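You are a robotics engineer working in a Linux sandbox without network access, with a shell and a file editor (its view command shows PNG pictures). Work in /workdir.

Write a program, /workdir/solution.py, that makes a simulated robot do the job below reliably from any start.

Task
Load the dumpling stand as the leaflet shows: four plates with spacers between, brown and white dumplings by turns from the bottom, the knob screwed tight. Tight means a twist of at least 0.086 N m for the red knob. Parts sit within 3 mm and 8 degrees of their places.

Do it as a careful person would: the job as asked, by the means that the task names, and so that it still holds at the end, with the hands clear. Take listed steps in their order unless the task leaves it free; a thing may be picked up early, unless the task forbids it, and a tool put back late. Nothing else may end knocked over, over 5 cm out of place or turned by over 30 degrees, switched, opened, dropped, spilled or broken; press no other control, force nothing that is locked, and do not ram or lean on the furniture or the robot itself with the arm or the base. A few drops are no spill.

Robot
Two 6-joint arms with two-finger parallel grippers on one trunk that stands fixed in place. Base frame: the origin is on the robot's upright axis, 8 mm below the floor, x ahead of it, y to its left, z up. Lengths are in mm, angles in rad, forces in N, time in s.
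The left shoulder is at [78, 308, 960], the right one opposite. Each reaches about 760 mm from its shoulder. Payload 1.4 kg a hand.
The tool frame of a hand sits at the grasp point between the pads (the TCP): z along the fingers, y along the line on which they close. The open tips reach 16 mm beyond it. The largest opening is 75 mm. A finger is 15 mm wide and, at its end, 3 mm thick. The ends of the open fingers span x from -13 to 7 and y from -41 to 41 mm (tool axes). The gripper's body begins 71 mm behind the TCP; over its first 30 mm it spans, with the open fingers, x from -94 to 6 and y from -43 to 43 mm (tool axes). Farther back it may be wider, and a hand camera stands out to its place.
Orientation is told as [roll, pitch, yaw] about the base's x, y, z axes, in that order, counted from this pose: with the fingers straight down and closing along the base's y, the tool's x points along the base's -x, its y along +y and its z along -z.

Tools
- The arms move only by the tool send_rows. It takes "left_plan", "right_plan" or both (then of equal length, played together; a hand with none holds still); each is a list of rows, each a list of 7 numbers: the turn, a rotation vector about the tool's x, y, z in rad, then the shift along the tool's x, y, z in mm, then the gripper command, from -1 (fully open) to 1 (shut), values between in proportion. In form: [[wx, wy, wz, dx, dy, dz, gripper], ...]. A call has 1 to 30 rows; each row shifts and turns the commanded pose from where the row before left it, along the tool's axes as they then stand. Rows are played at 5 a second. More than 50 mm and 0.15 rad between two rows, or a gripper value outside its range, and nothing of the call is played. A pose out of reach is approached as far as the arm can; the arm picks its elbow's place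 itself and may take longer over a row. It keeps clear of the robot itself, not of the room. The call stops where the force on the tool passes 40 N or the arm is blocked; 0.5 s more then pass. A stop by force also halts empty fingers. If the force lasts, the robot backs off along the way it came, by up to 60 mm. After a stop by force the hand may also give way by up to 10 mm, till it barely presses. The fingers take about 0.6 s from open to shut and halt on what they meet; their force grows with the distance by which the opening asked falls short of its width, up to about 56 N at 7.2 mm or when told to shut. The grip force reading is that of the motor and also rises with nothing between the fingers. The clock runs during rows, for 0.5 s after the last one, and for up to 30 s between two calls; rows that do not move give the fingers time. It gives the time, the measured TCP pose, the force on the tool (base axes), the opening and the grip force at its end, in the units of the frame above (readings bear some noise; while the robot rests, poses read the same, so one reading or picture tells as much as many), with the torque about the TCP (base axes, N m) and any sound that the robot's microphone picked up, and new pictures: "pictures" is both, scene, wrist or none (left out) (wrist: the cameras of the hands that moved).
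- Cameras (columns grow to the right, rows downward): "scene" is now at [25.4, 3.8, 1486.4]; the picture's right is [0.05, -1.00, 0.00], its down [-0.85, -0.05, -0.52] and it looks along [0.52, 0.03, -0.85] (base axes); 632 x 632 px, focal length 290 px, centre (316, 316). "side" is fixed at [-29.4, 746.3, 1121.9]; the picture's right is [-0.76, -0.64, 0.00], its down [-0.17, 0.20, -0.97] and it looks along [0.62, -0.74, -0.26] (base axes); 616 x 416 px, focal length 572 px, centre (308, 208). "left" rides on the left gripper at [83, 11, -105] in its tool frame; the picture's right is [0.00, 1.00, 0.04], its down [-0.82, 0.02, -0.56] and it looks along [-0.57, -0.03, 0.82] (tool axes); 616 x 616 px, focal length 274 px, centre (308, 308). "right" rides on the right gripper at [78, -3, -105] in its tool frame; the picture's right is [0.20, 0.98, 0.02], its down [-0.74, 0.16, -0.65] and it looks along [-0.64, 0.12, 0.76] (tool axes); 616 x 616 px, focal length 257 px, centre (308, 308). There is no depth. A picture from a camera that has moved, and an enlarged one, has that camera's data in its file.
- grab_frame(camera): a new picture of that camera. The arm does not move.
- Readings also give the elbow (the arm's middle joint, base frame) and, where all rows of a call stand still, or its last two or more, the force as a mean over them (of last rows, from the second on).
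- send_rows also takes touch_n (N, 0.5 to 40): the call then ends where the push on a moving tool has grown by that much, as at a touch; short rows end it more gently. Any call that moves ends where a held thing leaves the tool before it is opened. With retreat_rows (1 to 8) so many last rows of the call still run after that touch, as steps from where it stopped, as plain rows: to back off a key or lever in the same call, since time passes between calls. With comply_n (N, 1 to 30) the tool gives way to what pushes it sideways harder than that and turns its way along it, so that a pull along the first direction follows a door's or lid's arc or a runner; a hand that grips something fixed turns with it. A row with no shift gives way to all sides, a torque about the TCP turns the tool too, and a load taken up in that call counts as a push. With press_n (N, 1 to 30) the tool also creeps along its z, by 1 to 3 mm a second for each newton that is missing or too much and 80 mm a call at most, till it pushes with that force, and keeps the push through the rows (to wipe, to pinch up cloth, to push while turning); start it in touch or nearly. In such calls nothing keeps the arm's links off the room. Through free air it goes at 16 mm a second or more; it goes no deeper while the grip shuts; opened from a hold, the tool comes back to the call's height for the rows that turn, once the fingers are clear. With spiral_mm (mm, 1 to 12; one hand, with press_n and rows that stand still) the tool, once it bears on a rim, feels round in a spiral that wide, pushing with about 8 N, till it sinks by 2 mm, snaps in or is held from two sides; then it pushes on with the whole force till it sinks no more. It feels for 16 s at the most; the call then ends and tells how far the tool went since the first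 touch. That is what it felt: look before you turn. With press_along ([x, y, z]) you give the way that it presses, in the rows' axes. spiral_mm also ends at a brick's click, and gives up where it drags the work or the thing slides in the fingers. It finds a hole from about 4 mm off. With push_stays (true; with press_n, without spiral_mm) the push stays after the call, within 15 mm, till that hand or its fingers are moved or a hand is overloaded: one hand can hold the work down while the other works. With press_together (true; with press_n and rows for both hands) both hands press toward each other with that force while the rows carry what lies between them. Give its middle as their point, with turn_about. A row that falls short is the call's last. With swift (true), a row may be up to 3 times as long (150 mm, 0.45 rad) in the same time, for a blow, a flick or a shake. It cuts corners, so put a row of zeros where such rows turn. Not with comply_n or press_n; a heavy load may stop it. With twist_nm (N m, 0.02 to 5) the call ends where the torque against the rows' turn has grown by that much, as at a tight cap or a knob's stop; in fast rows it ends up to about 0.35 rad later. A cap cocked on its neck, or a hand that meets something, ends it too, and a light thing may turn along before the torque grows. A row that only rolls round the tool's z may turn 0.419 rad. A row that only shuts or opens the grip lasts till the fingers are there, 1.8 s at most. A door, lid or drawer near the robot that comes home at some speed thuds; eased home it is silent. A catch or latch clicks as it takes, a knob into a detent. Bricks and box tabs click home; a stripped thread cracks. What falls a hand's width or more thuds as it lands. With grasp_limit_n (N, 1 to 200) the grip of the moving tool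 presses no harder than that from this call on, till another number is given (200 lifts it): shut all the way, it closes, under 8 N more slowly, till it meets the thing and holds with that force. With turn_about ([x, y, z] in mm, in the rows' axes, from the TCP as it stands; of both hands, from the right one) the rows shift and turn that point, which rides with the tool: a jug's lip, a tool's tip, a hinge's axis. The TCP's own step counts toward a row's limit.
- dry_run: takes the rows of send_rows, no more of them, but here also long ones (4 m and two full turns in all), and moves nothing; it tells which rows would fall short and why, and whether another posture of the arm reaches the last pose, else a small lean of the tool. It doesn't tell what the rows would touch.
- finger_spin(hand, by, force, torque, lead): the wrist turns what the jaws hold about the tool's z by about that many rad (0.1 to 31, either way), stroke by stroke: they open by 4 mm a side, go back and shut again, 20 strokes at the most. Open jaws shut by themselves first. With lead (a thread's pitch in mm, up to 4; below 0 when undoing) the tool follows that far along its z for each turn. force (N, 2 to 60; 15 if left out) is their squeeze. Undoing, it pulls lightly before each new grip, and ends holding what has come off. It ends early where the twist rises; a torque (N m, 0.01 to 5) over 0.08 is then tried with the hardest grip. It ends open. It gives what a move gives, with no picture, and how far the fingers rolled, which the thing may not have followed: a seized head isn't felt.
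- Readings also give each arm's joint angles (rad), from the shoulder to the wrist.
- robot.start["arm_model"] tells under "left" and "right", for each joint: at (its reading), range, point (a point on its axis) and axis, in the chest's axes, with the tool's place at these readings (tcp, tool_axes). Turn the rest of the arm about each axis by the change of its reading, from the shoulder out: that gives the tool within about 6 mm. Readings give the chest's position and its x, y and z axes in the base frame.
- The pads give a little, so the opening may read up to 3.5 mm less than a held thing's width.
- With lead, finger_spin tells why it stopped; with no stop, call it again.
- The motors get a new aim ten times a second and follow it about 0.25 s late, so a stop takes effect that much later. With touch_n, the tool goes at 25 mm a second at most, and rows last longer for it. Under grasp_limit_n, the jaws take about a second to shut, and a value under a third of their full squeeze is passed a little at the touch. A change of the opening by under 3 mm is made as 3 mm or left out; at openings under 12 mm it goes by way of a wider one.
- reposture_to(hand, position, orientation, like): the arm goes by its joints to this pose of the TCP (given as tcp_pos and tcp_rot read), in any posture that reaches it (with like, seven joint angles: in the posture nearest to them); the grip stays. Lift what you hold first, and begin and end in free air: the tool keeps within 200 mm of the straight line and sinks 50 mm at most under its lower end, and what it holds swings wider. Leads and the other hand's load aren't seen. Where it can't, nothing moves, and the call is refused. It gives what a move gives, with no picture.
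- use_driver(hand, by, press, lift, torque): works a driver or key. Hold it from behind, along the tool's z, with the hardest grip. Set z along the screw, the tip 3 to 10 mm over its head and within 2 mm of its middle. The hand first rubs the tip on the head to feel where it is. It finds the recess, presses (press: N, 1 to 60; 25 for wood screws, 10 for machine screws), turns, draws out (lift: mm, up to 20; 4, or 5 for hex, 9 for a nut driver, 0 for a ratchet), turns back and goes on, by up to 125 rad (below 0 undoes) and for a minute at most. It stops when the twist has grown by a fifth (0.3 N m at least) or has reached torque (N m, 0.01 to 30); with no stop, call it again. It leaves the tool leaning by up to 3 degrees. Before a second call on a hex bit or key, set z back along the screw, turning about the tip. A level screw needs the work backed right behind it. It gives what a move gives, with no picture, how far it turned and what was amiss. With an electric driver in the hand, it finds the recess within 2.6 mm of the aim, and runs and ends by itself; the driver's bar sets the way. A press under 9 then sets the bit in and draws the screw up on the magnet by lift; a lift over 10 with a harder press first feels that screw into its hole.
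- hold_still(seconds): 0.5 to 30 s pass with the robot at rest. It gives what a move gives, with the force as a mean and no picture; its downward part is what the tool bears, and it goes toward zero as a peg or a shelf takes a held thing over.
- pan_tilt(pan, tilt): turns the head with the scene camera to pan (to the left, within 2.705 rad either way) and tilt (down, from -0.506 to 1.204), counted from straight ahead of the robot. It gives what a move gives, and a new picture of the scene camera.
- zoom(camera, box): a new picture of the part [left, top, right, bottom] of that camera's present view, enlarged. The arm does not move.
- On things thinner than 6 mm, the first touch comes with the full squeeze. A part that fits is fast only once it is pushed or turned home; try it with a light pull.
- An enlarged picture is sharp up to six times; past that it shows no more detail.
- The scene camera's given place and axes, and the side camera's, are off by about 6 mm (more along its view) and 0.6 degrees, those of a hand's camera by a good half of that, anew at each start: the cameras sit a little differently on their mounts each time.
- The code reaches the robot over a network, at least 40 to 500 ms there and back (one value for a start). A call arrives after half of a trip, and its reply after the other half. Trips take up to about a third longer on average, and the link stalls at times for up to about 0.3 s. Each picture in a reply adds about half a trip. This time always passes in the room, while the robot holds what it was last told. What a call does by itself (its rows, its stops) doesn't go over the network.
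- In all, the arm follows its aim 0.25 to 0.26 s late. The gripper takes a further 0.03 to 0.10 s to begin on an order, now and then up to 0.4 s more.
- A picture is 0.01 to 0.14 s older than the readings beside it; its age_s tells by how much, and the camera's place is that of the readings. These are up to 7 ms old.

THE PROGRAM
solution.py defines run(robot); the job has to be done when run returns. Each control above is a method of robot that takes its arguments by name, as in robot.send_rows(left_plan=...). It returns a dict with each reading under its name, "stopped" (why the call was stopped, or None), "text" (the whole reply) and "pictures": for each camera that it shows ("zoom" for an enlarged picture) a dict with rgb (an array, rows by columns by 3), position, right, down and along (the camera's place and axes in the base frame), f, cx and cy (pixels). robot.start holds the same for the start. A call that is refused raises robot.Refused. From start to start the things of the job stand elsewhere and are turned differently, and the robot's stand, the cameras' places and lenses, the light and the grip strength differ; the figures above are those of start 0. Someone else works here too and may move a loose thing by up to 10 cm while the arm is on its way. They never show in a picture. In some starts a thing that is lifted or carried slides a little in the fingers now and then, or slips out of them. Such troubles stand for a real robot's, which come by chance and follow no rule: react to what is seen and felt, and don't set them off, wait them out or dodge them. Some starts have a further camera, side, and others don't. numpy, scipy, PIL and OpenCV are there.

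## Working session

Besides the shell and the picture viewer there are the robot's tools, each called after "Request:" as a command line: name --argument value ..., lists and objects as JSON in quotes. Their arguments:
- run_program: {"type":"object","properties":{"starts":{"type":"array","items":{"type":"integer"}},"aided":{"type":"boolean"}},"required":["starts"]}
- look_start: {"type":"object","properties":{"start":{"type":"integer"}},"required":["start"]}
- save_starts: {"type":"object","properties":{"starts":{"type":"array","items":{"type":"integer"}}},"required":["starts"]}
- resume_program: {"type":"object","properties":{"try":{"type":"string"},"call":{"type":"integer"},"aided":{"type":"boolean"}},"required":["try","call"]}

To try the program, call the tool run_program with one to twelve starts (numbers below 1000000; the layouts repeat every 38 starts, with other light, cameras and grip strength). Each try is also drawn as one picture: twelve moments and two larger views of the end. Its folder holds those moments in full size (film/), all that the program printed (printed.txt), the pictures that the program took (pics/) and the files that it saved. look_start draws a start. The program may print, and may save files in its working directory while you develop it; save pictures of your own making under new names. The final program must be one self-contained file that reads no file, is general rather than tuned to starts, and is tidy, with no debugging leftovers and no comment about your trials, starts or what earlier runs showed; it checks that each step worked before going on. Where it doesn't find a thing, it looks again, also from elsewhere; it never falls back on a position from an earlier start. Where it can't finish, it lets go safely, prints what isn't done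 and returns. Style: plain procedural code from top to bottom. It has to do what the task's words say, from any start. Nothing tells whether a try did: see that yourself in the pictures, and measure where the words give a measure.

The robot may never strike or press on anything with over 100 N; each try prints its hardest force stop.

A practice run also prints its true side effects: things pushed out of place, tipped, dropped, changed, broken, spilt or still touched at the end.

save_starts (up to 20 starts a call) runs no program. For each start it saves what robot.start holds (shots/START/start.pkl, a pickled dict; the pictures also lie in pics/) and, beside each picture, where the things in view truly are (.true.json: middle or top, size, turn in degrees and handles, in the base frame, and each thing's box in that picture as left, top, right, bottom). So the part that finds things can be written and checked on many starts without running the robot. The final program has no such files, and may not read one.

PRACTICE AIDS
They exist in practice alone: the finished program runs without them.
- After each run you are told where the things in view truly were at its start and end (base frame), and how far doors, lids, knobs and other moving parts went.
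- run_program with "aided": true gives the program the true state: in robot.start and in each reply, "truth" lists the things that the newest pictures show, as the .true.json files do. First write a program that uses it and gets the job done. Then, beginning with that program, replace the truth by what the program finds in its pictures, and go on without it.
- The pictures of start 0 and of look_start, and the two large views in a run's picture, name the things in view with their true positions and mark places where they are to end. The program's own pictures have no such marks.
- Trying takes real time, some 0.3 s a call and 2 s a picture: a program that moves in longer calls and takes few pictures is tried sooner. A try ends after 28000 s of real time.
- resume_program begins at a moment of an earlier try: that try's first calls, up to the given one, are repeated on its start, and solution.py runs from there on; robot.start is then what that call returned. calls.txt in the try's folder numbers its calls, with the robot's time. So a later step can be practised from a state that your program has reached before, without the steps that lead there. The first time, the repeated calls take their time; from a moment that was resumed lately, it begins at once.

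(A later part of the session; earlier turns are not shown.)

```bash
cd /workdir && sed -n 1,420p src/5_task.py
```

```text
# ---------------------------------------------------------------- getting to know the scene

def park(robot, side):
    travel(robot, side, shift(230, 470 * SIDE[side], 1030) @ attitude(40 * DEG * SIDE[side], 15 * DEG))


def view(robot, side, point, distance, swing, tilt, other_at=()):
    """Brings an empty hand's camera to about that view of a point, clear of where the other hand is and will be."""
    around = surroundings(side, 75, other_at=[where(ARMS[OTHER[side]]), *other_at])
    options = []
    for far, aside, lean in itertools.product((0, 40, 80, 120, 160, -40), (0, -12, 12, -24, 24), (0, -10, 10, 20)):
        T = (shift(*point) @ attitude(radial(side, point) - SIDE[side] * (swing + aside) * DEG, (tilt + lean) * DEG)
             @ shift(.34 * (distance + far) - 83, 0, 105 - .94 * (distance + far)))
        options.append((3 * clearance(around, T, 30) - abs(far) / 4 - abs(aside) - lean ** 2 / 10, T))
    ARMS[side]['grip'] = -1
    travel(robot, side, max(options, key=lambda option: option[0])[1])


def watch(robot, side, other_at=()):
    view(robot, side, on_rod(110 + 10 * len(tiers())), 350, 30, 42, other_at)


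def doubt_stand(slack=2):
    """After a touch the stand may stand a little elsewhere, and its plates may have turned or tipped."""
    stand = MODEL['stand']
    T = where(stand)
    attach(stand, MODEL['board'], shift(*T[:2, 3], 0) @ turn(2, bearing(T[:3, 0])), [slack, slack, .7, .003, .003, .02])
    for plate in tiers():
        loosen(plate, np.array([.1, .1, .05, .01, .01, .02]) * (2.5 if plate is tiers()[-1] else 1))


def survey(robot):
    """Looks the table over with the arms aside, and finds every part that is not where it was."""
    stand = MODEL['stand']
    for side in SIDE:
        park(robot, side)
    regions = [np.array([480, y, 750]) for y in (0, 330, -330)]
    pictures = [snap(robot, 'scene', region, 540) for region in regions]
    if LOADED and match(pictures[0], tiers()[-1])[0] < .55:
        doubt_stand(10)
        steps = range(-110, 111, 22)
        seek(pictures[0], stand, [shift(x, y, 0) for x in steps for y in steps], [stand] + LOADED[-5:])
        find_turn(pictures[0], tiers()[-1], -np.pi, np.pi)
    for part in PARTS:
        part.update(seen=False, doubts=0)
    for picture in pictures:
        study(picture)
    for part in parts(state='loose'):
        if not (confirmed(part) or part is stand and LOADED):
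            part['state'] = 'missing'
    find_missing(pictures)
    for side, region in (('right', regions[0]), ('left', regions[0]), ('left', regions[1]), ('right', regions[2])):
        if parts(state='missing') and not held(side):
            view(robot, side, region, 350, 0, 10)
            picture = snap(robot, side, region, 540)
            study(picture)
            find_missing([picture])
            park(robot, side)
    find_tray(pictures)
    if stand['state'] == 'missing':
        raise RuntimeError('the stand is nowhere to be seen')


def find_turn(picture, node, low, high):
    """Finds how far, between two angles, the stand or its top plate has turned."""
    loosen(node, [0, 0, 0, 0, 0, .06])
    moves = [turn(2, angle) for angle in np.linspace(low, high, int(abs(high - low) / (8 * DEG)) + 2)]
    plates = tiers()[-2:] if node is MODEL['stand'] else [node]
    seek(picture, node, moves, plates + [part for plate in plates for part in LOADED if part['on'] is plate])


def calibrate(robot):
    for side in SIDE:
        for offset, distance, swing, tilt in (((-40, 60, 0), 330, 0, 25), ((-60, 280, 0), 250, -30, 20),
                                              ((-40, -80, 0), 250, -25, 35), ((0, 120, 0), 230, 35, 40)):
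            view(robot, side, on_rod(0) + np.multiply(offset, (1, SIDE[side], 1)), distance, swing, tilt)
            look(robot, [side])
        watch(robot, side)
        look(robot, [side])
    for part in parts(state='loose'):
        part['home'][:2] = middle(part)[:2]


# ---------------------------------------------------------------- choosing grips

PAD = shift(-1, 0, -10)
GRIP_HEIGHT = {'stand': 186, 'plate': 22, 'spacer': 19.5, 'dumpling': 18, 'knob': 34}
GRIP_WIDTH = {'stand': 8, 'plate': 18, 'spacer': 18, 'dumpling': 32.6, 'knob': 31}
GRIP_FORCE = {'stand': 200, 'plate': 40, 'spacer': 25, 'dumpling': 1, 'knob': 30}
TILTS = {'stand': (55, 70, 85), 'plate': (54.5, 53, 50, 45, 30, 10), 'spacer': (54.5, 53, 50, 45, 30, 10),
         'dumpling': (45, 50, 40, 55, 30, 0), 'knob': (52, 57, 45, 30, 10)}
SWINGS = np.arange(-100, 101, 10) * DEG


def heading_of(T):
    return bearing(T[:3, 1]) - np.pi / 2


def gripping(part, heading, tilt):
    """The tool pose that has a part between the pads, the fingertips 8.5 mm lower but off its floor."""
    T = sized(where(part))
    point = apply(T, [0, 0, GRIP_HEIGHT[part['kind']]])
    if lean_of(where(part)) > 25 * DEG and part['kind'] != 'knob':
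        point = middle(part) + [0, 0, 3]
    return shift(*point) @ shift(0, 0, 6 * (np.cos(tilt) + abs(np.sin(tilt))) - 8.5) @ attitude(heading, tilt) @ PAD


def placing(kind, in_hand, point, heading, lean=0):
    """The tool pose that rests a held part on a point, upright or with a lean toward the heading."""
    T = turn(2, heading) @ turn(1, lean)
    if abs(lean) > 10 * DEG:
        corners = apply(sized(T), np.vstack([body['corners'] for body in SOLIDS[kind]]))
        T = shift(*-corners[:, :2].mean(0), -corners[:, 2].min()) @ T
    return shift(*point) @ T @ turn(2, -heading_of(inv(in_hand))) @ inv(in_hand)


def ease(around, poses, enough=10):
    """How good a set of poses is: by free room, by distance from the joints' limits and by a straight wrist."""
    room = min(clearance(around, T, enough) for T in poses)
    margin = min(joints_for(around['side'], T)[1] for T in poses)
    swing = wrap(heading_of(poses[0]) - radial(around['side'], poses[0][:3, 3]))
    score = room + 3 * min(room - 3, 0) + 15 * min(margin, .35) - 2 * swing ** 2
    return score + RNG.normal(0, max(MODEL['troubles'] - 1, 0)) if room > 0 else -np.inf


def spot(point, lift=35, lean=0):
    """A target: the point on which a part is to rest, from how high it comes down, and how it leans."""
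    return {'point': point, 'lift': lift, 'lean': lean * DEG}


def best_heading(side, part, in_hand, target):
    """The score and the heading with which a part so held is best lowered onto a target."""
    kind, point = part['kind'], target['point']
    around = surroundings(side, GRIP_WIDTH[kind] * MODEL['scale'] + 7, ignore=[part] + tiers(), other_at=[])
    options = []
    for heading in radial(side, point) + SWINGS:
        T = placing(kind, in_hand, point, heading, target['lean'])
        askew = wrap(bearing((T @ in_hand)[:3, 0]) - radial('right', point), 120 * DEG) * (kind == 'plate')
        options.append((ease(around, [T, raised(T, target['lift'])]) - 8 * abs(askew), heading))
    return max(options)


def best_grip(choices, targets):
    """The part, arm, heading, tilt and target that serve best, or None. What the tiers will hem in goes first."""
    best, found = -np.inf, None
    for part, side in itertools.product(choices, SIDE):
        kind = part['kind']
        around = surroundings(side, GRIP_WIDTH[kind] * MODEL['scale'] + 12, ignore=[part] + tiers() * on_stand(part))
        tilts, headings = TILTS[kind], radial(side, middle(part)) + SWINGS
        if lean_of(where(part)) > 25 * DEG:
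            tilts, headings = range(-55, 56, 10), bearing(where(part)[:3, 2]) + np.array([0, np.pi])
        across = max(0, -SIDE[side] * (middle(part) - on_rod(0))[1] - 80) / 5
        urgent = 1.5 * max(0, 105 - norm(middle(part) - on_rod(0)))
        for tilt in np.array(tilts) * DEG:
            picks = [(ease(around, [T, raised(T, 30)]) + urgent - across - 6 * (tilt < 35 * DEG), heading, T)
                     for heading in headings for T in [gripping(part, heading, tilt)]]
            for first, heading, T in sorted(picks, key=lambda pick: -pick[0])[:8 if kind == 'plate' else 2]:
                for target in targets if first + 15.3 > best else []:
                    score = first + best_heading(side, part, inv(T) @ where(part), target)[0]
                    if score > best:
                        best, found = score, (part, side, heading, tilt, target)
    trace('plan', best, found)
    return found


def on_stand(part):
    return bool(norm((middle(part) - on_rod(0))[:2]) < RADIUS['plate'] and middle(part)[2] > on_rod(25)[2])


def room_at(point, newcomer):
    """The distance from a point on the board to the nearest other loose part, less the overhang of a loaded stand."""
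    def overhang(part):
        kinds = part['kind'], newcomer['kind']
        return ('stand' in kinds) * (12 if 'plate' in kinds else 23)

    return min([norm(point[:2] - middle(part)[:2]) - RADIUS[part['kind']] - overhang(part)
                for part in parts(state='loose') if part is not newcomer] + [999])


def free_places(part):
    """The nearest places that this part, or one as large, has left free."""
    homes = [apply(where(MODEL['board']), other['home']) for other in PARTS
             if 'home' in other and RADIUS[other['kind']] >= RADIUS[part['kind']]]
    homes = [home for home in homes if room_at(home, part) > .9 * RADIUS[part['kind']]]
    return sorted(homes, key=lambda home: norm(home - middle(part)) + abs(home[0] - 400))[:4]


# ---------------------------------------------------------------- picking and placing

def behold(robot, side, part):
    """Whether a part shows where it should: to a hand's camera or, if something is in the way, to the others."""
    part['doubts'] = 0
    look(robot, [side])
    if not part['seen']:
        look(robot, [OTHER[side], 'scene'], middle(part), 300)
    return confirmed(part)


def grasp(robot, side, kind):
    """Shuts the fingers, on a soft part at first only so far that it takes no dent. Gives whether they hold it."""
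    arm, width = ARMS[side], GRIP_WIDTH[kind] * MODEL['scale']
    for _ in range(2):
        if kind == 'dumpling' and arm['grip'] < 1:
            with contextlib.suppress(RuntimeError):
                set_fingers(robot, side, width - 5, GRIP_FORCE[kind], 12)
        set_fingers(robot, side, 0, GRIP_FORCE[kind])
        trace('note', 'gap', arm['gap'], width, arm['squeeze'])
        if arm['gap'] < width + 3 or arm['squeeze'] > 1:
            return .7 * width < arm['gap'] < width + 3
        set_fingers(robot, side, max(width + 15, arm['gap'] + 4))
    return False


def pick(robot, part, side, heading, tilt):
    arm, kind = ARMS[side], part['kind']
    width = GRIP_WIDTH[kind] * MODEL['scale']
    arm['grip'] = 1 - (width + 15) / 37.5
    T = gripping(part, heading, tilt)
    out = (way_out(surroundings(side, width + 15, ignore=[part]), T) - T)[:3, 3]

    def goal(share):
        return shift(*share * out) @ gripping(part, heading, tilt)

    travel(robot, side, goal(1))
    loosen(part, np.r_[2 * norm(where(part)[:2, :3], axis=0), 0, 0, .03])
    if not behold(robot, side, part):
        MODEL['vacant'].append(middle(part))
        part['state'] = 'missing'
        raise RuntimeError(f'the {kind} is not where it was')
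    if MODEL['troubles'] < 2 and any(other['doubts'] > 1.5 for other in parts(state='loose')):
        raise RuntimeError('something has been moved')
    glide(robot, side, goal(.45))
    settle(robot, side, goal(.45), 2, 3)
    glide(robot, side, raised(goal(0), 3), 4)
    behold(robot, side, part)
    settle(robot, side, goal(0), .9, .7)
    if not grasp(robot, side, kind):
        raise RuntimeError(f'the fingers did not get hold of the {kind}')
    in_hand = inv(where(arm)) @ where(part)
    in_hand = shift(0, -apply(sized(in_hand), [0, 0, GRIP_HEIGHT[kind]])[1], 0) @ in_hand
    attach(part, arm, in_hand, [1, 1, .7, .03, .03, .05]).update(state='held', side=side)
    glide(robot, side, raised(where(arm), 30))
    picture = snap(robot, side)
    if kind == 'plate':
        seek(picture, part, [turn(2, angle * DEG) for angle in range(-24, 25, 6)], [part])
    study(picture)


def rest_on(part, parent):
    attach(part, parent, inv(where(parent)) @ where(part), [1.5, 1.5, 2, .04, .04, .05])['state'] = 'loose'


def let_go(robot, side):
    """Opens the fingers a little and draws them off."""
    set_fingers(robot, side, ARMS[side]['gap'] + 9)
    back_off(robot, side)


def back_off(robot, side):
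    arm = ARMS[side]
    glide(robot, side, way_out(surroundings(side, arm['gap'], held(side)), where(arm)))


def stand_confirmed():
    bases = [MODEL['stand']] + tiers()[-1:]
    return any(map(confirmed, bases)) and all(base['doubts'] < 1.5 for base in bases)


def sight(robot, side, part, point, width):
    """Measures a held part, which may have slid in the fingers, against the stand."""
    for slack in (1, 3, 6):
        loosen(part, slack * np.array([.7, .7, 1, .025, .025, .025]))
        loosen(MODEL['stand'], [slack - 1, slack - 1, 0, 0, 0, 0])
        look(robot, [side, OTHER[side]], point, width)
        if confirmed(part) and stand_confirmed():
            return
    raise RuntimeError(f"the held {part['kind']} or the stand is not where it should be")


def set_down(robot, side, part, target):
    """Puts the held part down on the board."""
    heading = best_heading(side, part, part['pose'], target)[1]
    goal = placing(part['kind'], part['pose'], target['point'], heading, target['lean'])
    travel(robot, side, raised(goal, 35))
    loosen(part, [1, 1, 1, .03, .03, .03])
    look(robot, [side])
    goal = placing(part['kind'], part['pose'], target['point'], heading, target['lean'])
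    glide(robot, side, raised(goal, 8), 4)
    settle(robot, side, raised(goal, 3), 3, 1)
    dip(robot, side, 4)
    rest_on(part, MODEL['board'])
    let_go(robot, side)


def set_aside(robot, choices):
    """Stands a part up at a free place, or at least lays it there, for a better grip the next time."""
    for leans, part in itertools.product(((0,), (22, -22), (90, -90)), choices):
        allowed = part['kind'] == 'dumpling' or leans[0] == 0 or (leans[0] == 90 and part['kind'] != 'plate')
        grip = allowed and best_grip([part], [spot(point, lean=lean) for point in free_places(part) for lean in leans])
        if grip:
            pick(robot, *grip[:4])
            set_down(robot, grip[1], part, grip[4])
            survey(robot)
            return
    raise RuntimeError(f"no {choices[0]['kind']} can be reached")


def make_room(robot):
    """Moves the stand, as little as will do, if it is out of an arm's reach or hemmed in."""
    stand = MODEL['stand']

    def fits(point, spare):
        far = max(norm(point[:2] - where(arm['on'])[:2, 3]) for arm in ARMS.values())
        rim = norm(MODEL['tray'][:, :2] - point[:2], axis=1).min(initial=999)
        return (far < 668 - spare and point[0] < stand['home'][0] + 40 - spare
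                and room_at(point, stand) > 58 + spare and (rim > 62 or not spare))

    if not fits(on_rod(0), 0):
        steps = sorted(itertools.product(range(-160, 101, 5), range(-120, 121, 5), [0]), key=norm)
        points = (on_rod(0) + step for spare in (10, 3) for step in steps if fits(on_rod(0) + step, spare))
        grip = best_grip([stand], [spot(point) for point in itertools.islice(points, 1)])
        if grip:
            pick(robot, *grip[:4])
            set_down(robot, grip[1], stand, grip[4])
            inspect(robot, 5)


def inspect(robot, slack=2):
    """Looks at the stand with both hands."""
    for side in sorted(SIDE, key=lambda side: norm(where(ARMS[side])[:2, 3] - on_rod(0)[:2])):
        watch(robot, side)
    doubt_stand(slack)
    for part in parts(kind='dumpling', state='placed'):
        loosen(part, [.5, .5, 0, 0, 0, 0])
    look(robot, SIDE, on_rod(95), 260)
    for plate in (tiers() + threaded('plate'))[-1:]:
        if not plate['seen']:
            find_turn(snap(robot, 'left', middle(plate), 200), plate, -np.pi, np.pi)
            look(robot, SIDE, on_rod(95), 260)


def fetch(robot, kind, colour, target):
    """Gets such a part into a hand so that it can go to the target. Gives arm, part, and heading and lean."""
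    for _ in range(5):
        for part in parts(state='held'):
            options = []
            for lean in target['lean'] + np.array([0, .03, -.03]):
                score, heading = best_heading(part['side'], part, part['pose'], dict(target, lean=lean))
                options.append((score - 100 * abs(lean), heading, lean))
            score, *hold = max(options)
            trace('note', 'hold', score, np.degrees(hold), 'tilt', 180 - lean_of(part['pose']) / DEG)
            if score > -np.inf:
                T = placing(kind, part['pose'], target['point'], *hold)
                watch(robot, OTHER[part['side']], [raised(T, up) for up in np.linspace(0, target['lift'] + 20, 4)])
                return part['side'], part, hold
            put_back(robot, part)
            survey(robot)
        choices = parts(kind=kind, colour=colour, state='loose')
        choices = [part for part in choices if on_stand(part)] or choices
        if not choices:
            raise RuntimeError(f'no further {colour} {kind} is to be seen')
        for side in SIDE:
            watch(robot, side)
            anchor(robot, side)
        grip = best_grip(choices, [target])
        if grip:
            pick(robot, *grip[:4])
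        else:
            set_aside(robot, choices)
    raise RuntimeError(f'no {kind} can be brought to the stand')


def put_back(robot, part):
    targets = [spot(point, lean=lean) for point in free_places(part) for lean in (0, 90, -90)]
    set_down(robot, part['side'], part, max(targets, key=lambda target: best_heading(
        part['side'], part, part['pose'], target)[0] - 30 * abs(target['lean'])))


# ---------------------------------------------------------------- loading the stand

CREEP = 2.5 * DEG  # a plate is dragged clockwise by about this much when the part above it is turned


def level(part):
    return apply(inv(sized(where(MODEL['stand']))), where(part)[:3, 3])[2]


def over_rod(part):
    return part['kind'] != 'stand' and norm(where(part)[:3, 3] - on_rod(level(part))) < 6


def stack_height():
    return COLLAR_TOP + sum(HEIGHT[part['kind']] for part in LOADED if part['kind'] in ('plate', 'spacer'))


def drop_on_rod(part):
    """Notes that a part which has left the fingers on the rod should have slid down to its seat."""
    knob = part['kind'] == 'knob'
    turned = bearing((inv(where(MODEL['stand'])) @ where(part))[:3, 0])
    seat = shift(0, 0, (ROD_TOP - 8 if knob else stack_height()) * MODEL['scale']) @ turn(2, turned)
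    attach(part, MODEL['stand'], seat, [.4, .4, 1 + knob, .02, .02, .08]).update(state='loose', doubts=0)


def left_on_rod(robot, kind):
    """The part that an interrupted step has already got onto the rod, or None."""
    for part in threaded(kind):
        inspect(robot)
        if not part['seen']:
            part['state'] = 'missing'
            raise RuntimeError(f'the {kind} is not on the rod')
        return part
    return None


def start_on_rod(robot, side, part, hold):
    """Brings the held part's hole over the rod's tip, and feels that it goes on."""
    def goal(height):
        return placing(part['kind'], part['pose'], on_rod(ROD_TOP + height), *hold)
```

```bash
cd /workdir && sed -n 420,760p src/5_task.py
```

```text
        return placing(part['kind'], part['pose'], on_rod(ROD_TOP + height), *hold)

    travel(robot, side, goal(22))
    sight(robot, side, part, on_rod(130), 280)
    for _ in range(5):
        settle(robot, side, goal(7), .9, 2)
        sight(robot, side, part, on_rod(ROD_TOP), 170)
        settle(robot, side, goal(2.5), .5, 1.5)
        dip(robot, side, 17)
        trace('note', 'dip', level(part) - ROD_TOP, (where(part)[:3, 3] - on_rod(ROD_TOP))[:2])
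        if level(part) < ROD_TOP - (5 if part['kind'] == 'knob' else 8) and over_rod(part):
            return
        dip(robot, side, -16)
        doubt_stand()
    raise RuntimeError(f"the {part['kind']} does not go onto the rod")


def thread(robot, kind, colour):
    """Lowers a plate or a spacer down the rod."""
    height = stack_height()
    side, part, hold = fetch(robot, kind, colour, spot(on_rod(height), ROD_TOP + 22 - height, -1))
    start_on_rod(robot, side, part, hold)
    for stage in np.linspace(level(part), height + 1, int((ROD_TOP - height) / 35) + 2)[1:]:
        glide(robot, side, placing(kind, part['pose'], on_rod(stage), *hold), 3)
        if level(part) > stage + 12:
            break
    lowered = level(part) < height + 7
    trace('note', 'lowered', level(part) - height)
    if not lowered:
        doubt_stand()
        sight(robot, side, part, middle(part), 260)
    drop_on_rod(part)
    let_go(robot, side)
    inspect(robot)
    trace('note', 'placed', part['seen'], part['pose'][:2, 3], level(part) - height, lean_of(part['pose']) / DEG)
    if part['doubts'] > .5 or not (part['seen'] or lowered):
        raise RuntimeError(f'the {kind} does not sit on the stand')
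    return part


def stack(robot, kind, colour):
    part = left_on_rod(robot, kind)
    if not (part or LOADED or parts(state='held')):
        make_room(robot)
    return part or thread(robot, kind, colour)


def well_point(plate, index):
    return apply(sized(where(plate)) @ WELLS[index], [0, 0, WELL_FLOOR])


def off_place(part):
    """How far a part on the stand is from the middle of its well, or else from the rod."""
    places = [MODEL['scale'] * well[:2, 3] for well in WELLS] if part['kind'] == 'dumpling' else [0]
    return min(norm(part['pose'][:2, 3] - place) for place in places)


def well_angle(plate, index):
    """Where a well lies round the rod, counted from the side that faces the right arm."""
    return wrap(bearing(well_point(plate, index) - where(plate)[:3, 3]) - radial('right', on_rod(0)) - np.pi)


def poking(plate, angle, swing, tilt):
    """The right tool's pose that has its shut fingertips on the floor of a well at that angle."""
    toward = radial('right', on_rod(0))
    point = apply(shift(*where(plate)[:3, 3]) @ sized(turn(2, toward + angle)), [-WELL_RING - 5, 0, WELL_FLOOR])
    return shift(*point) @ attitude(toward + swing, tilt) @ shift(-6, 0, -15)


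def plan_sweep(plate, sweep):
    """The swing and tilt of the hand for each angle of a sweep, changing gently and clear of rod and parts."""
    around = surroundings('right', 0, ignore=LOADED, other_at=[])
    holds = np.array(list(itertools.product(range(-48, 49, 6), range(40, 56, 3)))) * DEG
    change = (((holds - holds[:, None]) / [14 * DEG, 8 * DEG]) ** 2).sum(2)
    costs, plans = np.zeros(len(holds)), [[]] * len(holds)
    for angle in sweep:
        room = np.array([clearance(around, raised(poking(plate, angle, *hold), 2)) for hold in holds])
        plans = [plans[before] + [hold] for before, hold in zip((costs + change).argmin(1), holds)]
        costs = (costs + change).min(1) + np.exp(np.minimum(10 - room, 40) / 2.5) + .3 * holds[:, 0] ** 2
    return np.array(plans[costs.argmin()])


def turn_plate(robot, plate, index, goal):
    """Turns the top plate with the right hand's shut fingertips in an empty well."""
    angle = well_angle(plate, index)
    sweep = np.linspace(*sorted([angle, goal]), int(abs(goal - angle) / (8 * DEG)) + 2)
    holds = plan_sweep(plate, sweep)

    def pose(at, height=0):
        return raised(poking(plate, at, *(np.interp(at, sweep, column) for column in holds.T)), height)

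    watch(robot, 'left', [pose(at, height) for at in sweep for height in (0, 50)])
    ARMS['right']['grip'] = 1
    travel(robot, 'right', pose(angle, 40))
    look(robot, SIDE, middle(plate), 200)
    if not plate['seen']:
        raise RuntimeError('the top plate is not where it was')
    glide(robot, 'right', pose(angle, 5), 5)
    settle(robot, 'right', pose(angle, 2), 2, 1.2)
    trace('note', 'drag', [min(clearance(surroundings('right', 0, ignore=LOADED), pose(a, h)) for a in np.linspace(angle, goal, 30)).round() for h in (2, 45)], (holds.T / DEG).round().astype(int).tolist())
    for _ in range(6):
        left = np.clip(goal - well_angle(plate, index), -70 * DEG, 70 * DEG)
        trace('note', 'turn left', left / DEG, 'slip', (angle - well_angle(plate, index)) / DEG)
        if abs(left) < 1.5 * DEG or abs(angle - well_angle(plate, index)) > 25 * DEG:
            break
        arc = np.linspace(angle, angle + left, int(abs(left) / (3 * DEG)) + 3)
        follow(robot, 'right', [pose(at) for at in np.r_[angle, angle, arc]], learn=0, push=.8)
        angle += left
        doubt_stand()
        picture = snap(robot, 'left', middle(plate), 200)
        find_turn(picture, plate, 0, left)
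        study(picture)
    glide(robot, 'right', raised(where(ARMS['right']), 45))
    inspect(robot)
    if not plate['seen']:
        raise RuntimeError('the top plate did not turn as it should')


def present_well(robot, plate):
    """Turns an empty well into reach; before the last dumpling, in line with the wells below."""
    empty = [i for i in range(3) if not any(part['on'] is plate and part['well'] == i for part in LOADED)]
    for _ in range(4):
        in_line = -60 * DEG + wrap(well_angle(tiers()[0], 0) + CREEP + 60 * DEG, 120 * DEG) * (len(tiers()) > 1)
        goal, allowed = np.clip(in_line, -72 * DEG, -48 * DEG), 10 * DEG
        if len(empty) == 1:
            goal = min(in_line + 120 * DEG * (in_line < -45 * DEG), 75 * DEG)
            allowed = (2.5 if len(tiers()) > 1 else 10) * DEG
        index = min(empty, key=lambda i: abs(well_angle(plate, i) - .3 * goal))
        if abs(well_angle(plate, index) - goal) < allowed or any(map(on_stand, parts(state='loose'))):
            break
        turn_plate(robot, plate, index, goal)
    return index


def set_in(robot, kind, colour):
    """Sets a dumpling into a well of the top plate."""
    plate = tiers()[-1]
    index = plate['next'] = plate['next'] if parts(state='held') else present_well(robot, plate)
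    side, part, hold = fetch(robot, kind, colour, spot(well_point(plate, index)))

    def goal(height):
        return placing(kind, part['pose'], well_point(plate, index) + [0, 0, height], *hold)

    travel(robot, side, goal(35))
    sight(robot, side, part, well_point(plate, index), 200)
    glide(robot, side, goal(6), 4)
    sight(robot, side, part, well_point(plate, index), 200)
    settle(robot, side, goal(1.8), .6, .9)
    rest_on(part, plate)
    part['pose'] = shift(*part['pose'][:2, 3], WELL_FLOOR)
    let_go(robot, side)
    inspect(robot)
    trace('note', 'placed', part['seen'], off_place(part), part['pose'][2, 3], lean_of(part['pose']) / DEG)
    if not part['seen'] or off_place(part) > 2 + .1 * MODEL['troubles'] or lean_of(part['pose']) > 6 * DEG:
        raise RuntimeError('the dumpling does not sit in the middle of its well')
    part['well'] = index
    return part


# ---------------------------------------------------------------- the knob

TIGHT = .086
MOST_TURNS = 12


def set_knob(robot, kind, colour):
    side, knob, hold = fetch(robot, kind, colour, spot(on_rod(ROD_TOP - 8)))
    start_on_rod(robot, side, knob, hold)
    drop_on_rod(knob)
    let_go(robot, side)
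    inspect(robot)
    trace('note', 'placed', knob['seen'], knob['pose'][:3, 3], level(knob), lean_of(knob['pose']) / DEG)
    if not knob['seen']:
        raise RuntimeError('the knob does not sit on the rod')
    return knob


def plan_strokes(knob):
    """The arm, the tilt and the run of headings that turn the knob farthest clockwise in one stroke."""
    options = []
    for side, tilt in itertools.product(SIDE, np.arange(50, 76, 5) * DEG):
        around = surroundings(side, 60, ignore=[knob, MODEL['stand']], other_at=[])
        headings = radial(side, on_rod(0)) + np.arange(65, -66, -5) * DEG
        poses = [gripping(knob, heading, tilt) for heading in headings]
        free = [clearance(around, T) > 8 and margin > .15 and agility(q) > .36
                for T in poses for q, margin in [joints_for(side, T)]]
        for usable, group in itertools.groupby(zip(free, headings), key=lambda pair: pair[0]):
            stroke = [heading for _, heading in group]
            options.append((usable * len(stroke) - tilt, side, tilt, stroke))
    return max(options)[1:]


def turn_knob(robot, side, knob, path, push):
    """Turns the gripped knob under a push. Gives the angle by which the stand turned along, and the twist read."""
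    before = bearing(where(tiers()[-2])[:3, 0])
    reply = follow(robot, side, path, learn=0, push=push)
    doubt_stand()
    loosen(MODEL['stand'], [0, 0, 0, .01, .01, 0])
    loosen(knob, [.2, .2, .5, .005, .005, 0])
    picture = snap(robot, OTHER[side], on_rod(130), 280)
    find_turn(picture, MODEL['stand'], 0, wrap(heading_of(path[-1]) - heading_of(path[0])))
    study(picture)
    along = wrap(before - bearing(where(tiers()[-2])[:3, 0]))
    trace('note', 'knob turned', heading_of(path[-1]) / DEG, 'along', along / DEG, 'level', level(knob), 'lean', lean_of(where(MODEL['stand'])) / DEG, 'M', reply[side + '_moment'])
    return along, reply[side + '_moment'][2]


def grip_knob(robot, side, knob, heading, tilt):
    """Opens the fingers round the knob, swings them to a heading and shuts them."""
    set_fingers(robot, side, 60)
    swing = np.linspace(heading + wrap(heading_of(where(ARMS[side])) - heading), heading, 22)
    follow(robot, side, [gripping(knob, h, tilt) for h in swing])
    anchor(robot, side)
    doubt_stand()
    look(robot, SIDE, on_rod(130), 280)
    if not knob['seen']:
        raise RuntimeError('the knob is no longer on the rod')
    settle(robot, side, gripping(knob, heading, tilt), .9, 1.5)
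    if not grasp(robot, side, 'knob'):
        raise RuntimeError('the fingers did not get hold of the knob')


def screw_down(robot, knob):
    """Screws the knob onto the top plate's hub and on, until the twist drags the pressed-down stand along."""
    side, tilt, stroke = plan_strokes(knob)
    swing = stroke[0] - stroke[-1]
    trace('note', 'strokes', side, tilt / DEG, np.degrees(stroke)[[0, -1]])
    watch(robot, OTHER[side], [gripping(knob, heading, tilt) for heading in stroke[::2]])
    travel(robot, side, raised(gripping(knob, stroke[0], tilt), 20) @ shift(0, 0, -25))
    glide(robot, side, gripping(knob, stroke[0], tilt))
    dragged = firm = 0
    for n in range(int(MOST_TURNS * 2 * np.pi / swing)):
        grip_knob(robot, side, knob, stroke[0], tilt)
        trace('step', 20, n)
        path = [gripping(knob, heading, tilt) for heading in stroke]
        piece, push = (3, 7) if level(knob) < stack_height() + 1.6 else (13, 3)
        for first in range(0, len(path) - 1, piece):
            along, twist = turn_knob(robot, side, knob, path[first:first + piece + 1], push)
            flat = lean_of(where(MODEL['stand'])) < .7 * DEG
            dragged += along * (along > 2 * DEG and (flat or twist > 1.5 * TIGHT))
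            firm = firm + 1 if twist > 2 * TIGHT else firm * (twist > TIGHT)
            if dragged > 5 * DEG and level(knob) > stack_height() + 3:
                grip_knob(robot, side, knob, stroke[-1], tilt)
                turn_knob(robot, side, knob, [gripping(knob, heading, tilt) for heading in stroke[:-21:-1]], 0)
                raise RuntimeError('the knob jams above its seat')
            if dragged > 4 * DEG and firm > 1 or dragged > 25 * DEG:
                let_go(robot, side)
                return knob
    raise RuntimeError('the knob does not come tight')


def screw_on(robot, kind, colour):
    return screw_down(robot, left_on_rod(robot, kind) or set_knob(robot, kind, colour))


# ---------------------------------------------------------------- the job

STEPS = [step for colour in ('brown', 'white', 'brown', 'white')
         for step in [(stack, 'plate', 'steel')] + [(set_in, 'dumpling', colour)] * 3 + [(stack, 'spacer', 'black')]]
STEPS[-1] = (screw_on, 'knob', 'red')
TRIES = 8


def free_hands(robot):
    """Feels what the hands still hold, lets go of what is on the rod, and draws back from what is near."""
    for side, arm in ARMS.items():
        anchor(robot, side)
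        for part in held(side):
            lost = not grasp(robot, side, part['kind'])
            if over_rod(part) and MODEL['stand']['doubts'] < 1.5 and (lost or level(part) < ROD_TOP - 3):
                drop_on_rod(part)
            elif lost:
                rest_on(part, MODEL['board'])
                part['state'] = 'missing'
        if arm['gap'] < 40 and not held(side):
            set_fingers(robot, side, arm['gap'] + 9)
        if clearance(surroundings(side, arm['gap']), where(arm)) < 15:
            back_off(robot, side)


def recover(robot):
    free_hands(robot)
    if MODEL['stand']['state'] == 'held':
        put_back(robot, MODEL['stand'])
    doubt_stand()
    survey(robot)


def persist(robot, action, *details):
    """Does a step. After a mishap it frees the hands, looks where everything is, and does it again."""
    for troubles in range(TRIES):
        MODEL['troubles'] = troubles
        trace('step', len(LOADED), *details)
        try:
            if troubles or any(part['doubts'] > 2 for part in parts(state='loose')):
                recover(robot)
            return action(robot, *details)
        except (RuntimeError, ValueError, robot.Refused) as trouble:
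            trace('note', 'TROUBLE', trouble, '' if isinstance(trouble, RuntimeError) else traceback.format_exc())
            reason = str(trouble)
    raise RuntimeError(reason)


def load(robot):
    for step in STEPS[len(LOADED):]:
        LOADED.append(persist(robot, *step))
        LOADED[-1]['state'] = 'placed'
    persist(robot, inspect)
    for part in LOADED:
        trace('note', 'final', nm(part), part['seen'], part['doubts'], off_place(part), lean_of(where(part)) / DEG)
        if part['doubts'] > 2 or off_place(part) > 3:
            print(f"Not sure: a {part['colour']} {part['kind']} may be out of its place.")


def withdraw(robot):
    """Puts down what is held and takes the hands clear."""
    free_hands(robot)
    for part in parts(state='held'):
        put_back(robot, part)
    for side in SIDE:
        park(robot, side)


def run(robot):
    build_model(robot.start)
    picture = take_readings(robot.pan_tilt(pan=0, tilt=1))['pictures']['scene']
    attach(CAMERAS['scene'], None, read_camera(picture), [5, 5, 8, .01, .01, .01])
    try:
        persist(robot, survey)
        persist(robot, calibrate)
        load(robot)
    except RuntimeError as trouble:
        undone = ', '.join(f'{colour} {kind}' for _, kind, colour in STEPS[len(LOADED):])
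        print(f"Stopped, as {trouble}. Not done: {undone or 'the last check'}.")
    try:
        withdraw(robot)
    except (RuntimeError, ValueError, robot.Refused) as trouble:
        print(f'The hands may not be clear: {trouble}.')
```

```bash
cd /workdir && cat src/9_dev.py; cat /tmp/h.py; cat /tmp/g.py; cat ed.py; cat mk.sh; sed -n 1,175p src/2_model.py
```

```text
import pickle, sys, os, traceback, time, copy
np.set_printoptions(precision=2, suppress=True, linewidth=250)
DEV = {'n': 0, 'fits': [], 'log': [], 'out': None, 't': 0, 'last': {}}
RESUME = None
def say(*a):
    if DEV['out'] is None: DEV['out'] = open('trace.txt', 'w')
    print(f"[{DEV['n']} {DEV['t']:.0f}s]", *[f'{x:.2f}' if isinstance(x, float) else x for x in a], file=DEV['out'], flush=True)
def nm(p): return (p['colour'] if p['kind'] == 'dumpling' else p['kind'])[:2] + str([i for i, x in enumerate(PARTS) if x is p][0])
def caller():
    f = sys._getframe(2); o = []
    while f and f.f_code.co_name not in ('run', 'load', 'persist'): o.append(f.f_code.co_name); f = f.f_back
    return '<'.join([n for n in o[1:] if n != 'look'][:2])
def state(): return (dict(MODEL, views={k: dict(v, rgb=np.zeros(v['rgb'].shape[:2] + (0,))) for k, v in MODEL['views'].items()}), NODES, PARTS, LOADED, ARMS, CAMERAS, DEV['n'])
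def restore(fn):
    m, n, p, l, a, c, DEV['n'] = pickle.load(open(fn, 'rb')); MODEL.update(m); NODES[:] = n; PARTS[:] = p; LOADED[:] = l; ARMS.update(a); CAMERAS.update(c)
def trace(what, *a):
    if what == 'fit': DEV['fits'].append(a)
    elif what == 'look':
        pic = a[0]; name = [k for k, v in CAMERAS.items() if v is pic['camera']][0]; im = pic['rgb'].copy(); F = [t for t in DEV['fits'] if t[0] is pic]; DEV['fits'] = []
        for t in F:
            ok = t[3] >= .55 and t[4] <= 30
            for u in t[2][::2]: cv2.circle(im, tuple(int(v) for v in np.clip((u - .5) * 16, -1e5, 1e5)), 8, (0, 255, 255) if ok else (255, 0, 255), -1, cv2.LINE_AA, 4)
        k = 1 if name == 'scene' else -1
        cv2.imwrite(f"o{pic.get('n', 0):04d}.jpg", im[::k, ::k, ::-1], [1, 88])
        say('look', name, caller(), f"s={MODEL['scale']:.3f}", len(F), ' '.join(f"{nm(t[1])}{'*' * (t[1]['state'] == 'held')}:{t[3]:.2f}/{t[4]:.0f}" + ('(%.1f %.1f %.1f|%.1f %.1f)' % (*t[7][:3], norm(t[7][3:5]) / DEG, t[7][5] / DEG) if t[1]['state'] == 'held' or t[4] > 8 else '') for t in F if t[1]['state'] == 'held' or t[3] < .55 or t[4] > 8))
    elif what == 'drive': say('  drive', a[0], a[1], a[2].astype(int), (a[3] * 1e3).round(1), 'F', DEV['last'].get(a[0] + '_ft_force'), 'gap', DEV['last'].get(a[0] + '_finger_gap'))
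    elif what == 'settle': say(' settle', caller(), *a)
    elif what == 'plan': b = a[1]; say('PLAN', float(a[0]), *([nm(b[0]), middle(b[0]).round(), b[1], np.degrees(b[2:4]).round(), b[4]['point'].round(), b[4].get('lean', '')] if b else []))
    elif what == 'note': say('NOTE', *a)
    elif what == 'seek': DEV['fits'] = []; say('seek', nm(a[0]), np.array(a[1]) if len(a[1]) < 20 else (np.argmax(a[1]), np.sort(a[1])[-4:]))
    elif what == 'candidate':
        if a[2] and (DEV['n'] > 8 or a[0]['state'] != 'loose' or lean_of(a[0]['pose']) > .3): say('FOUND' if a[0]['state'] == 'loose' else 'cand', nm(a[0]), float(a[1]), middle(a[0]).round(), 'lean', lean_of(a[0]['pose']) / DEG, *[float(t[3]) for t in DEV['fits'][-1:]])
        DEV['fits'] = []
    elif what == 'step': say('STEP', *a, [(nm(p), round(float(p['doubts']), 1)) for p in known_parts() if p['doubts'] > .9]); pickle.dump(state(), open(f"c{DEV['n']:04d}.pkl", 'wb'))
class Proxy:
    def __init__(s, robot): s.r = robot; s.start = robot.start; s.Refused = robot.Refused; s.truth = {}; s.keep('start', {}, robot.start)
    def keep(s, name, kw, r):
        for p in (r.get('pictures') or {}).values(): p['n'] = DEV['n']
        DEV['log'].append((name, kw, {k: ({c: {a: b for a, b in p.items() if a != 'rgb'} for c, p in v.items()} if k == 'pictures' else v) for k, v in r.items()}))
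        if 'time_s' in r: DEV['t'] = r['time_s']; DEV['last'] = r
        extra = [l for l in r['text'].split('\n') if l and not l.startswith(('left_', 'right_', 'time_s', 'chest', 'head')) and 'times; it has' not in l and l != 'taken' and 'joints allow' not in l]
        if extra and name != 'start': say('TEXT', name, extra)
        for i, t in enumerate(r.get('truth') or []):
            v = (*t['centre'], t.get('tilt'), t.get('yaw')); old = s.truth.setdefault(t['name'], set())
            if v not in old and name != 'start' and (DEV['n'] > 30 or t['name'] == 'stand foot'): say('TRUTH', t['name'], v)
            old.add(v)
    def __getattr__(s, name):
        def call(**kw):
            r = getattr(s.r, name)(**kw); DEV['n'] += 1; s.keep(name, kw, r); return r
        return call
_run = run
def run(robot):
    try:
        if RESUME: MODEL['vacant'] = []; restore(RESUME); robot = Proxy(robot); load(robot); withdraw(robot)
        else: _run(Proxy(robot))
    except BaseException: say(traceback.format_exc()); print(traceback.format_exc().splitlines()[-1])
    finally: pickle.dump(DEV['log'], open('log.pkl', 'wb')); say('END', len(LOADED), 'cpu', time.process_time())
import collections
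RESUME='/workdir/runs/019_start11/c0063.pkl'
class Done(Exception): pass
CUR = {}
def grasp(robot, side, kind):
    w = 33 * MODEL['scale']
    def g(gap, n=1, **kw):
        r = take_readings(robot.send_rows(**{side + '_plan': [[0,0,0,0,0,0,1-x/37.5] for x in np.atleast_1d(gap).tolist()]*n}, **kw))
        return r[side + '_finger_gap'], r[side + '_gripper_force'], bool(r['stopped'])
    send(robot, side, [ARMS[side]['q'] + ARMS[side]['sag']])
    o = []; rest = []
    for i in range(N):
        o.append(CUR['f'](g, w))
        ph = ph if i and o[-1][1] > 2.7 else RNG.uniform(0, 3)
        g(w + 10 + ph, 2, grasp_limit_n=200)
        rest.append(o[-1][0] + o[-1][1] / .85)
        if o[-1][0] < w - 8 or i > 4 and np.median(rest[-3:]) < np.median(rest[-13:-3]) - 1.5: break
    c = collections.defaultdict(list)
    for a in o: c[round(a[0] - w)].append(a)
    print(CUR['name'], 'n', len(o), *['%d/%.1fx%d%s' % (k, np.mean([a[1] for a in v]), len(v), '!%d' % sum(a[2] for a in v) if any(a[2] for a in v) else '') for k, v in sorted(c.items())], '| rest %.1f %.1f' % (np.median(rest[:3]) - w, np.median(rest[-5:]) - w))
    ARMS[side]['aim'] = read_tool(DEV['last'], side) if any(a[2] for a in o) else ARMS[side]['aim']
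    raise Done
def load(robot):
    todo = parts(kind='dumpling', state='loose')
    MODEL['troubles'] = 2
    for CUR['name'], CUR['f'] in VARIANTS.items():
        watch(robot, 'right')
        grip = best_grip(todo, [spot(middle(todo[0]) + [0, 0, 100])])
        todo = [p for p in todo if p is not grip[0]]
        try: pick(robot, *grip[:4])
        except Done: pass
        back_off(robot, grip[1])
import pickle,glob,sys,numpy as np
for d in sorted(glob.glob(f'runs/{sys.argv[1]}*')):
    log=pickle.load(open(d+'/log.pkl','rb')); o=[]
    for i,(n,k,r) in enumerate(log):
        if n=='send_rows' and k.get('grasp_limit_n',99)<5:
            s='right' if 'right_plan' in k else 'left'; P=np.array(k[s+'_plan'])
            if len(P)>5:
                w=37.5*(1-P[-1,6])+5; seq=[log[i-1][2]]+[x[2] for x in log[i:i+14] if x[0]=='send_rows' and x[1].get('grasp_limit_n',1)<5][:6]
                g=np.array([x[s+'_finger_gap']-w for x in seq]); f=[x[s+'_gripper_force'] for x in seq]
                if g[1:].max()-g[1:].min()>1 or g[1]<-3.5 or len(sys.argv)>2: o.append(f'   {i} start {g[0]:.1f} dt {r["time_s"]-seq[0]["time_s"]:.1f} '+' '.join(f'{a:.1f}/{b:.1f}' for a,b in zip(g[1:],f[1:]))+(' STOP' if r['stopped'] else ''))
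    print(d,*o,sep='\n')
G='/workdir/src/1_geometry.py'; M='/workdir/src/2_model.py'; V='/workdir/src/3_vision.py'; O='/workdir/src/4_motion.py'; K='/workdir/src/5_task.py'; D='/workdir/src/9_dev.py'
def sub(f,a,b):
    s=open(f).read(); assert s.count(a)==1,(f,a,s.count(a)); open(f,'w').write(s.replace(a,b))
def redef(f,name,new):
    import re
    s=open(f).read(); a=s.index('\ndef '+name+'(')+1; m=re.search(r'\n\n\n\S',s[a:]); b=a+m.start()+1 if m else len(s)
    open(f,'w').write(s[:a]+new.lstrip('\n')+s[b:] if new else s[:a]+s[b+2:])
#!/bin/sh
cat /workdir/src/[1-9]_*.py "$@" > /workdir/solution.py


# ---------------------------------------------------------------- the model of arms, cameras and parts

UNKNOWNS = 215
MODEL = {'used': 1, 'scale': .96, 'cov': np.zeros((UNKNOWNS, UNKNOWNS))}
NODES, PARTS, LOADED, ARMS, CAMERAS = [], [], [], {}, {}

# An arm's unknowns: joint offsets, sag under gravity, gear play, and a rest that changes with the posture.
ARM_MEAN = np.r_[np.zeros(6), .0008, .0005, .007, .007, GEAR_PLAY, 0, np.zeros(6)]
ARM_REST = np.array([.002, .001, .001, .002, .003, .003])
ARM_SIGMA = np.r_[.012, .012, .006, .01, .05, .05, .001, .001, .004, .004, .0015, .003, ARM_REST]


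def new_node(size=6, **fields):
    node = dict(fields, at=slice(MODEL['used'], MODEL['used'] + size))
    MODEL['used'] += size
    NODES.append(node)
    return node


def loosen(node, sigma):
    MODEL['cov'][node['at'], node['at']] += np.diag(np.square(sigma))


def attach(node, parent, pose, sigma):
    """Puts a node on a parent, with an uncertainty of its own."""
    node.update(on=parent, pose=pose)
    MODEL['cov'][node['at']] = 0
    MODEL['cov'][:, node['at']] = 0
    loosen(node, sigma)
    return node


def error_basis(arm, q):
    torques = gravity_torques(chain(q))
    one = np.eye(6)
    return np.c_[one, np.diag(torques)[:, 1:5], one[0] * arm['play'], one[4] * np.tanh(torques[4] / .05), one]


def where(node):
    """A node's true pose in the base frame."""
    return np.eye(4) if node is None else where(node['on']) @ node['pose']


def sensitivity(node):
    """How a node moves, in its own axes, with each unknown."""
    if node is None:
        return np.zeros((6, UNKNOWNS))
    J = adjoint(inv(node['pose'])) @ sensitivity(node['on'])
    J[:, node['at']] = jacobian(node['frames']) @ node['basis'] if 'errors' in node else np.eye(6)
    return J


def pose_arm(arm):
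    arm['frames'] = chain(arm['q'] + arm['basis'] @ arm['errors'])
    arm['pose'] = arm['frames'][6]


def absorb(G, prior, information, step):
    """Takes in a fit: G maps the unknowns to its variables, which moved by step from their prior."""
    gain = MODEL['cov'] @ G.T
    change = gain @ np.linalg.solve(prior, step)
    cov = MODEL['cov'] - gain @ np.linalg.solve(np.eye(len(G)) + information @ prior, information) @ gain.T
    MODEL['cov'] = (cov + cov.T) / 2
    MODEL['scale'] += change[0]
    for node in NODES:
        if 'errors' in node:
            node['errors'] += change[node['at']]
            pose_arm(node)
        else:
            node['pose'] = node['pose'] @ motion(change[node['at']])


def read_tool(reply, side):
    T = shift(*reply[side + '_tcp_pos'])
    T[:3, :3] = Rotation.from_euler('xyz', reply[side + '_tcp_rot']).as_matrix()
    return T @ DOWN


def read_camera(picture):
    T = shift(*picture['position'])
    T[:3, :3] = Rotation.from_matrix(np.c_[picture['right'], picture['down'], picture['along']]).as_matrix()
    return T


def read_joints(reply, side):
    """The joint angles, sharpened by the finer reading of the tool's place."""
    j, s = reply[side + '_joint angles'], SIDE[side]
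    q = np.array([-s * j[0], j[1], j[3], j[4], s * (j[5] - np.pi / 2), -s * j[6]])
    frames = chain(q)
    weight = np.repeat([.01, 1], 3)
    J = weight[:, None] * jacobian(frames)
    miss = weight * vector(inv(arm_base(side) @ frames[6]) @ read_tool(reply, side))
    return q + np.linalg.solve(np.eye(6) + J.T @ J, J.T @ miss)


def take_readings(reply):
    for side, arm in ARMS.items():
        q = read_joints(reply, side)
        play = np.clip(arm['play'] - (q[0] - arm['q'][0]) / GEAR_PLAY, -1, 1)
        keep = np.exp(-norm(q - arm['q']) / .8 - np.eye(6)[0] * abs(play - arm['play']) / 15)
        rest = slice(arm['at'].stop - 6, arm['at'].stop)
        MODEL['cov'][rest] *= keep[:, None]
        MODEL['cov'][:, rest] *= keep
        MODEL['cov'][rest, rest] += np.diag((1 - keep ** 2) * ARM_REST ** 2)
        arm['errors'][-6:] *= keep
        arm.update(q=q, play=play, posture=list(reply[side + '_joint angles']), gap=reply[side + '_finger_gap'],
                   squeeze=reply[side + '_gripper_force'])
        arm['basis'] = error_basis(arm, q)
        pose_arm(arm)
    return reply


def build_model(reply):
    MODEL['cov'][0, 0] = .04 ** 2
    MODEL['board'] = attach(new_node(), None, shift(0, 0, 746), [0, 0, 15, 0, 0, 0])
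    for side in SIDE:
        base = attach(new_node(), None, arm_base(side), [6, 6, 6, .012, .015, 0])
        q = read_joints(reply, side)
        arm = new_node(len(ARM_MEAN), side=side, errors=ARM_MEAN.copy(), q=q, play=0, grip=-1,
                       aim=read_tool(reply, side), sag=np.zeros(6), friction=FRICTION)
        ARMS[side] = attach(arm, base, np.eye(4), ARM_SIGMA)
        mount = inv(read_tool(reply, side)) @ read_camera(reply['pictures'][side])
        CAMERAS[side] = attach(new_node(), arm, mount, np.repeat([2.5, .004], 3))
    CAMERAS['scene'] = attach(new_node(), None, read_camera(reply['pictures']['scene']), np.zeros(6))
    for kind, colour, count in (('plate', 'steel', 4), ('stand', 'steel', 1), ('dumpling', 'brown', 6),
                                ('dumpling', 'white', 6), ('knob', 'red', 1), ('spacer', 'black', 3)):
        for _ in range(count):
            PARTS.append(new_node(kind=kind, colour=colour, state='missing', on=None, pose=np.eye(4), doubts=0))
    MODEL.update(stand=parts(kind='stand')[0], views=reply['pictures'], tray=np.zeros((0, 3)), vacant=[], troubles=0)
    take_readings(reply)


def parts(**wanted):
    return [part for part in PARTS if all(part[key] == value for key, value in wanted.items())]


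def known_parts():
    return [part for part in PARTS if part['state'] != 'missing']


def sized(T):
    """A part's pose, made to take points of the full-size shape."""
    return T @ np.diag([MODEL['scale']] * 3 + [1])


def middle(part):
    return apply(sized(where(part)), [0, 0, MIDDLE[part['kind']]])


def on_rod(height):
    return apply(sized(where(MODEL['stand'])), [0, 0, height])


def tiers():
    return [part for part in LOADED if part['kind'] == 'plate']


def threaded(kind):
    """The parts that were let go on the rod and are not yet known to sit well."""
    return [part for part in parts(kind=kind, state='loose') if part['on'] is MODEL['stand']]


def held(side):
    return parts(state='held', side=side)


def arm_solids(side, gap):
    """The bodies of an arm, each with the number of the frame that carries it."""
    fingers = [solid([(x, sign * (gap / 2 + y), z) for x, z, thick in FINGER for y in (0, thick)])
               for sign in (1, -1)]
    camera = solid(apply(CAMERAS[side]['pose'], list(itertools.product((-12, 12), (-12, 12), (-26, -1)))))
    return [(6, body) for body in fingers + HAND + [camera]] + [(3, WRIST), (2, FOREARM)]
```

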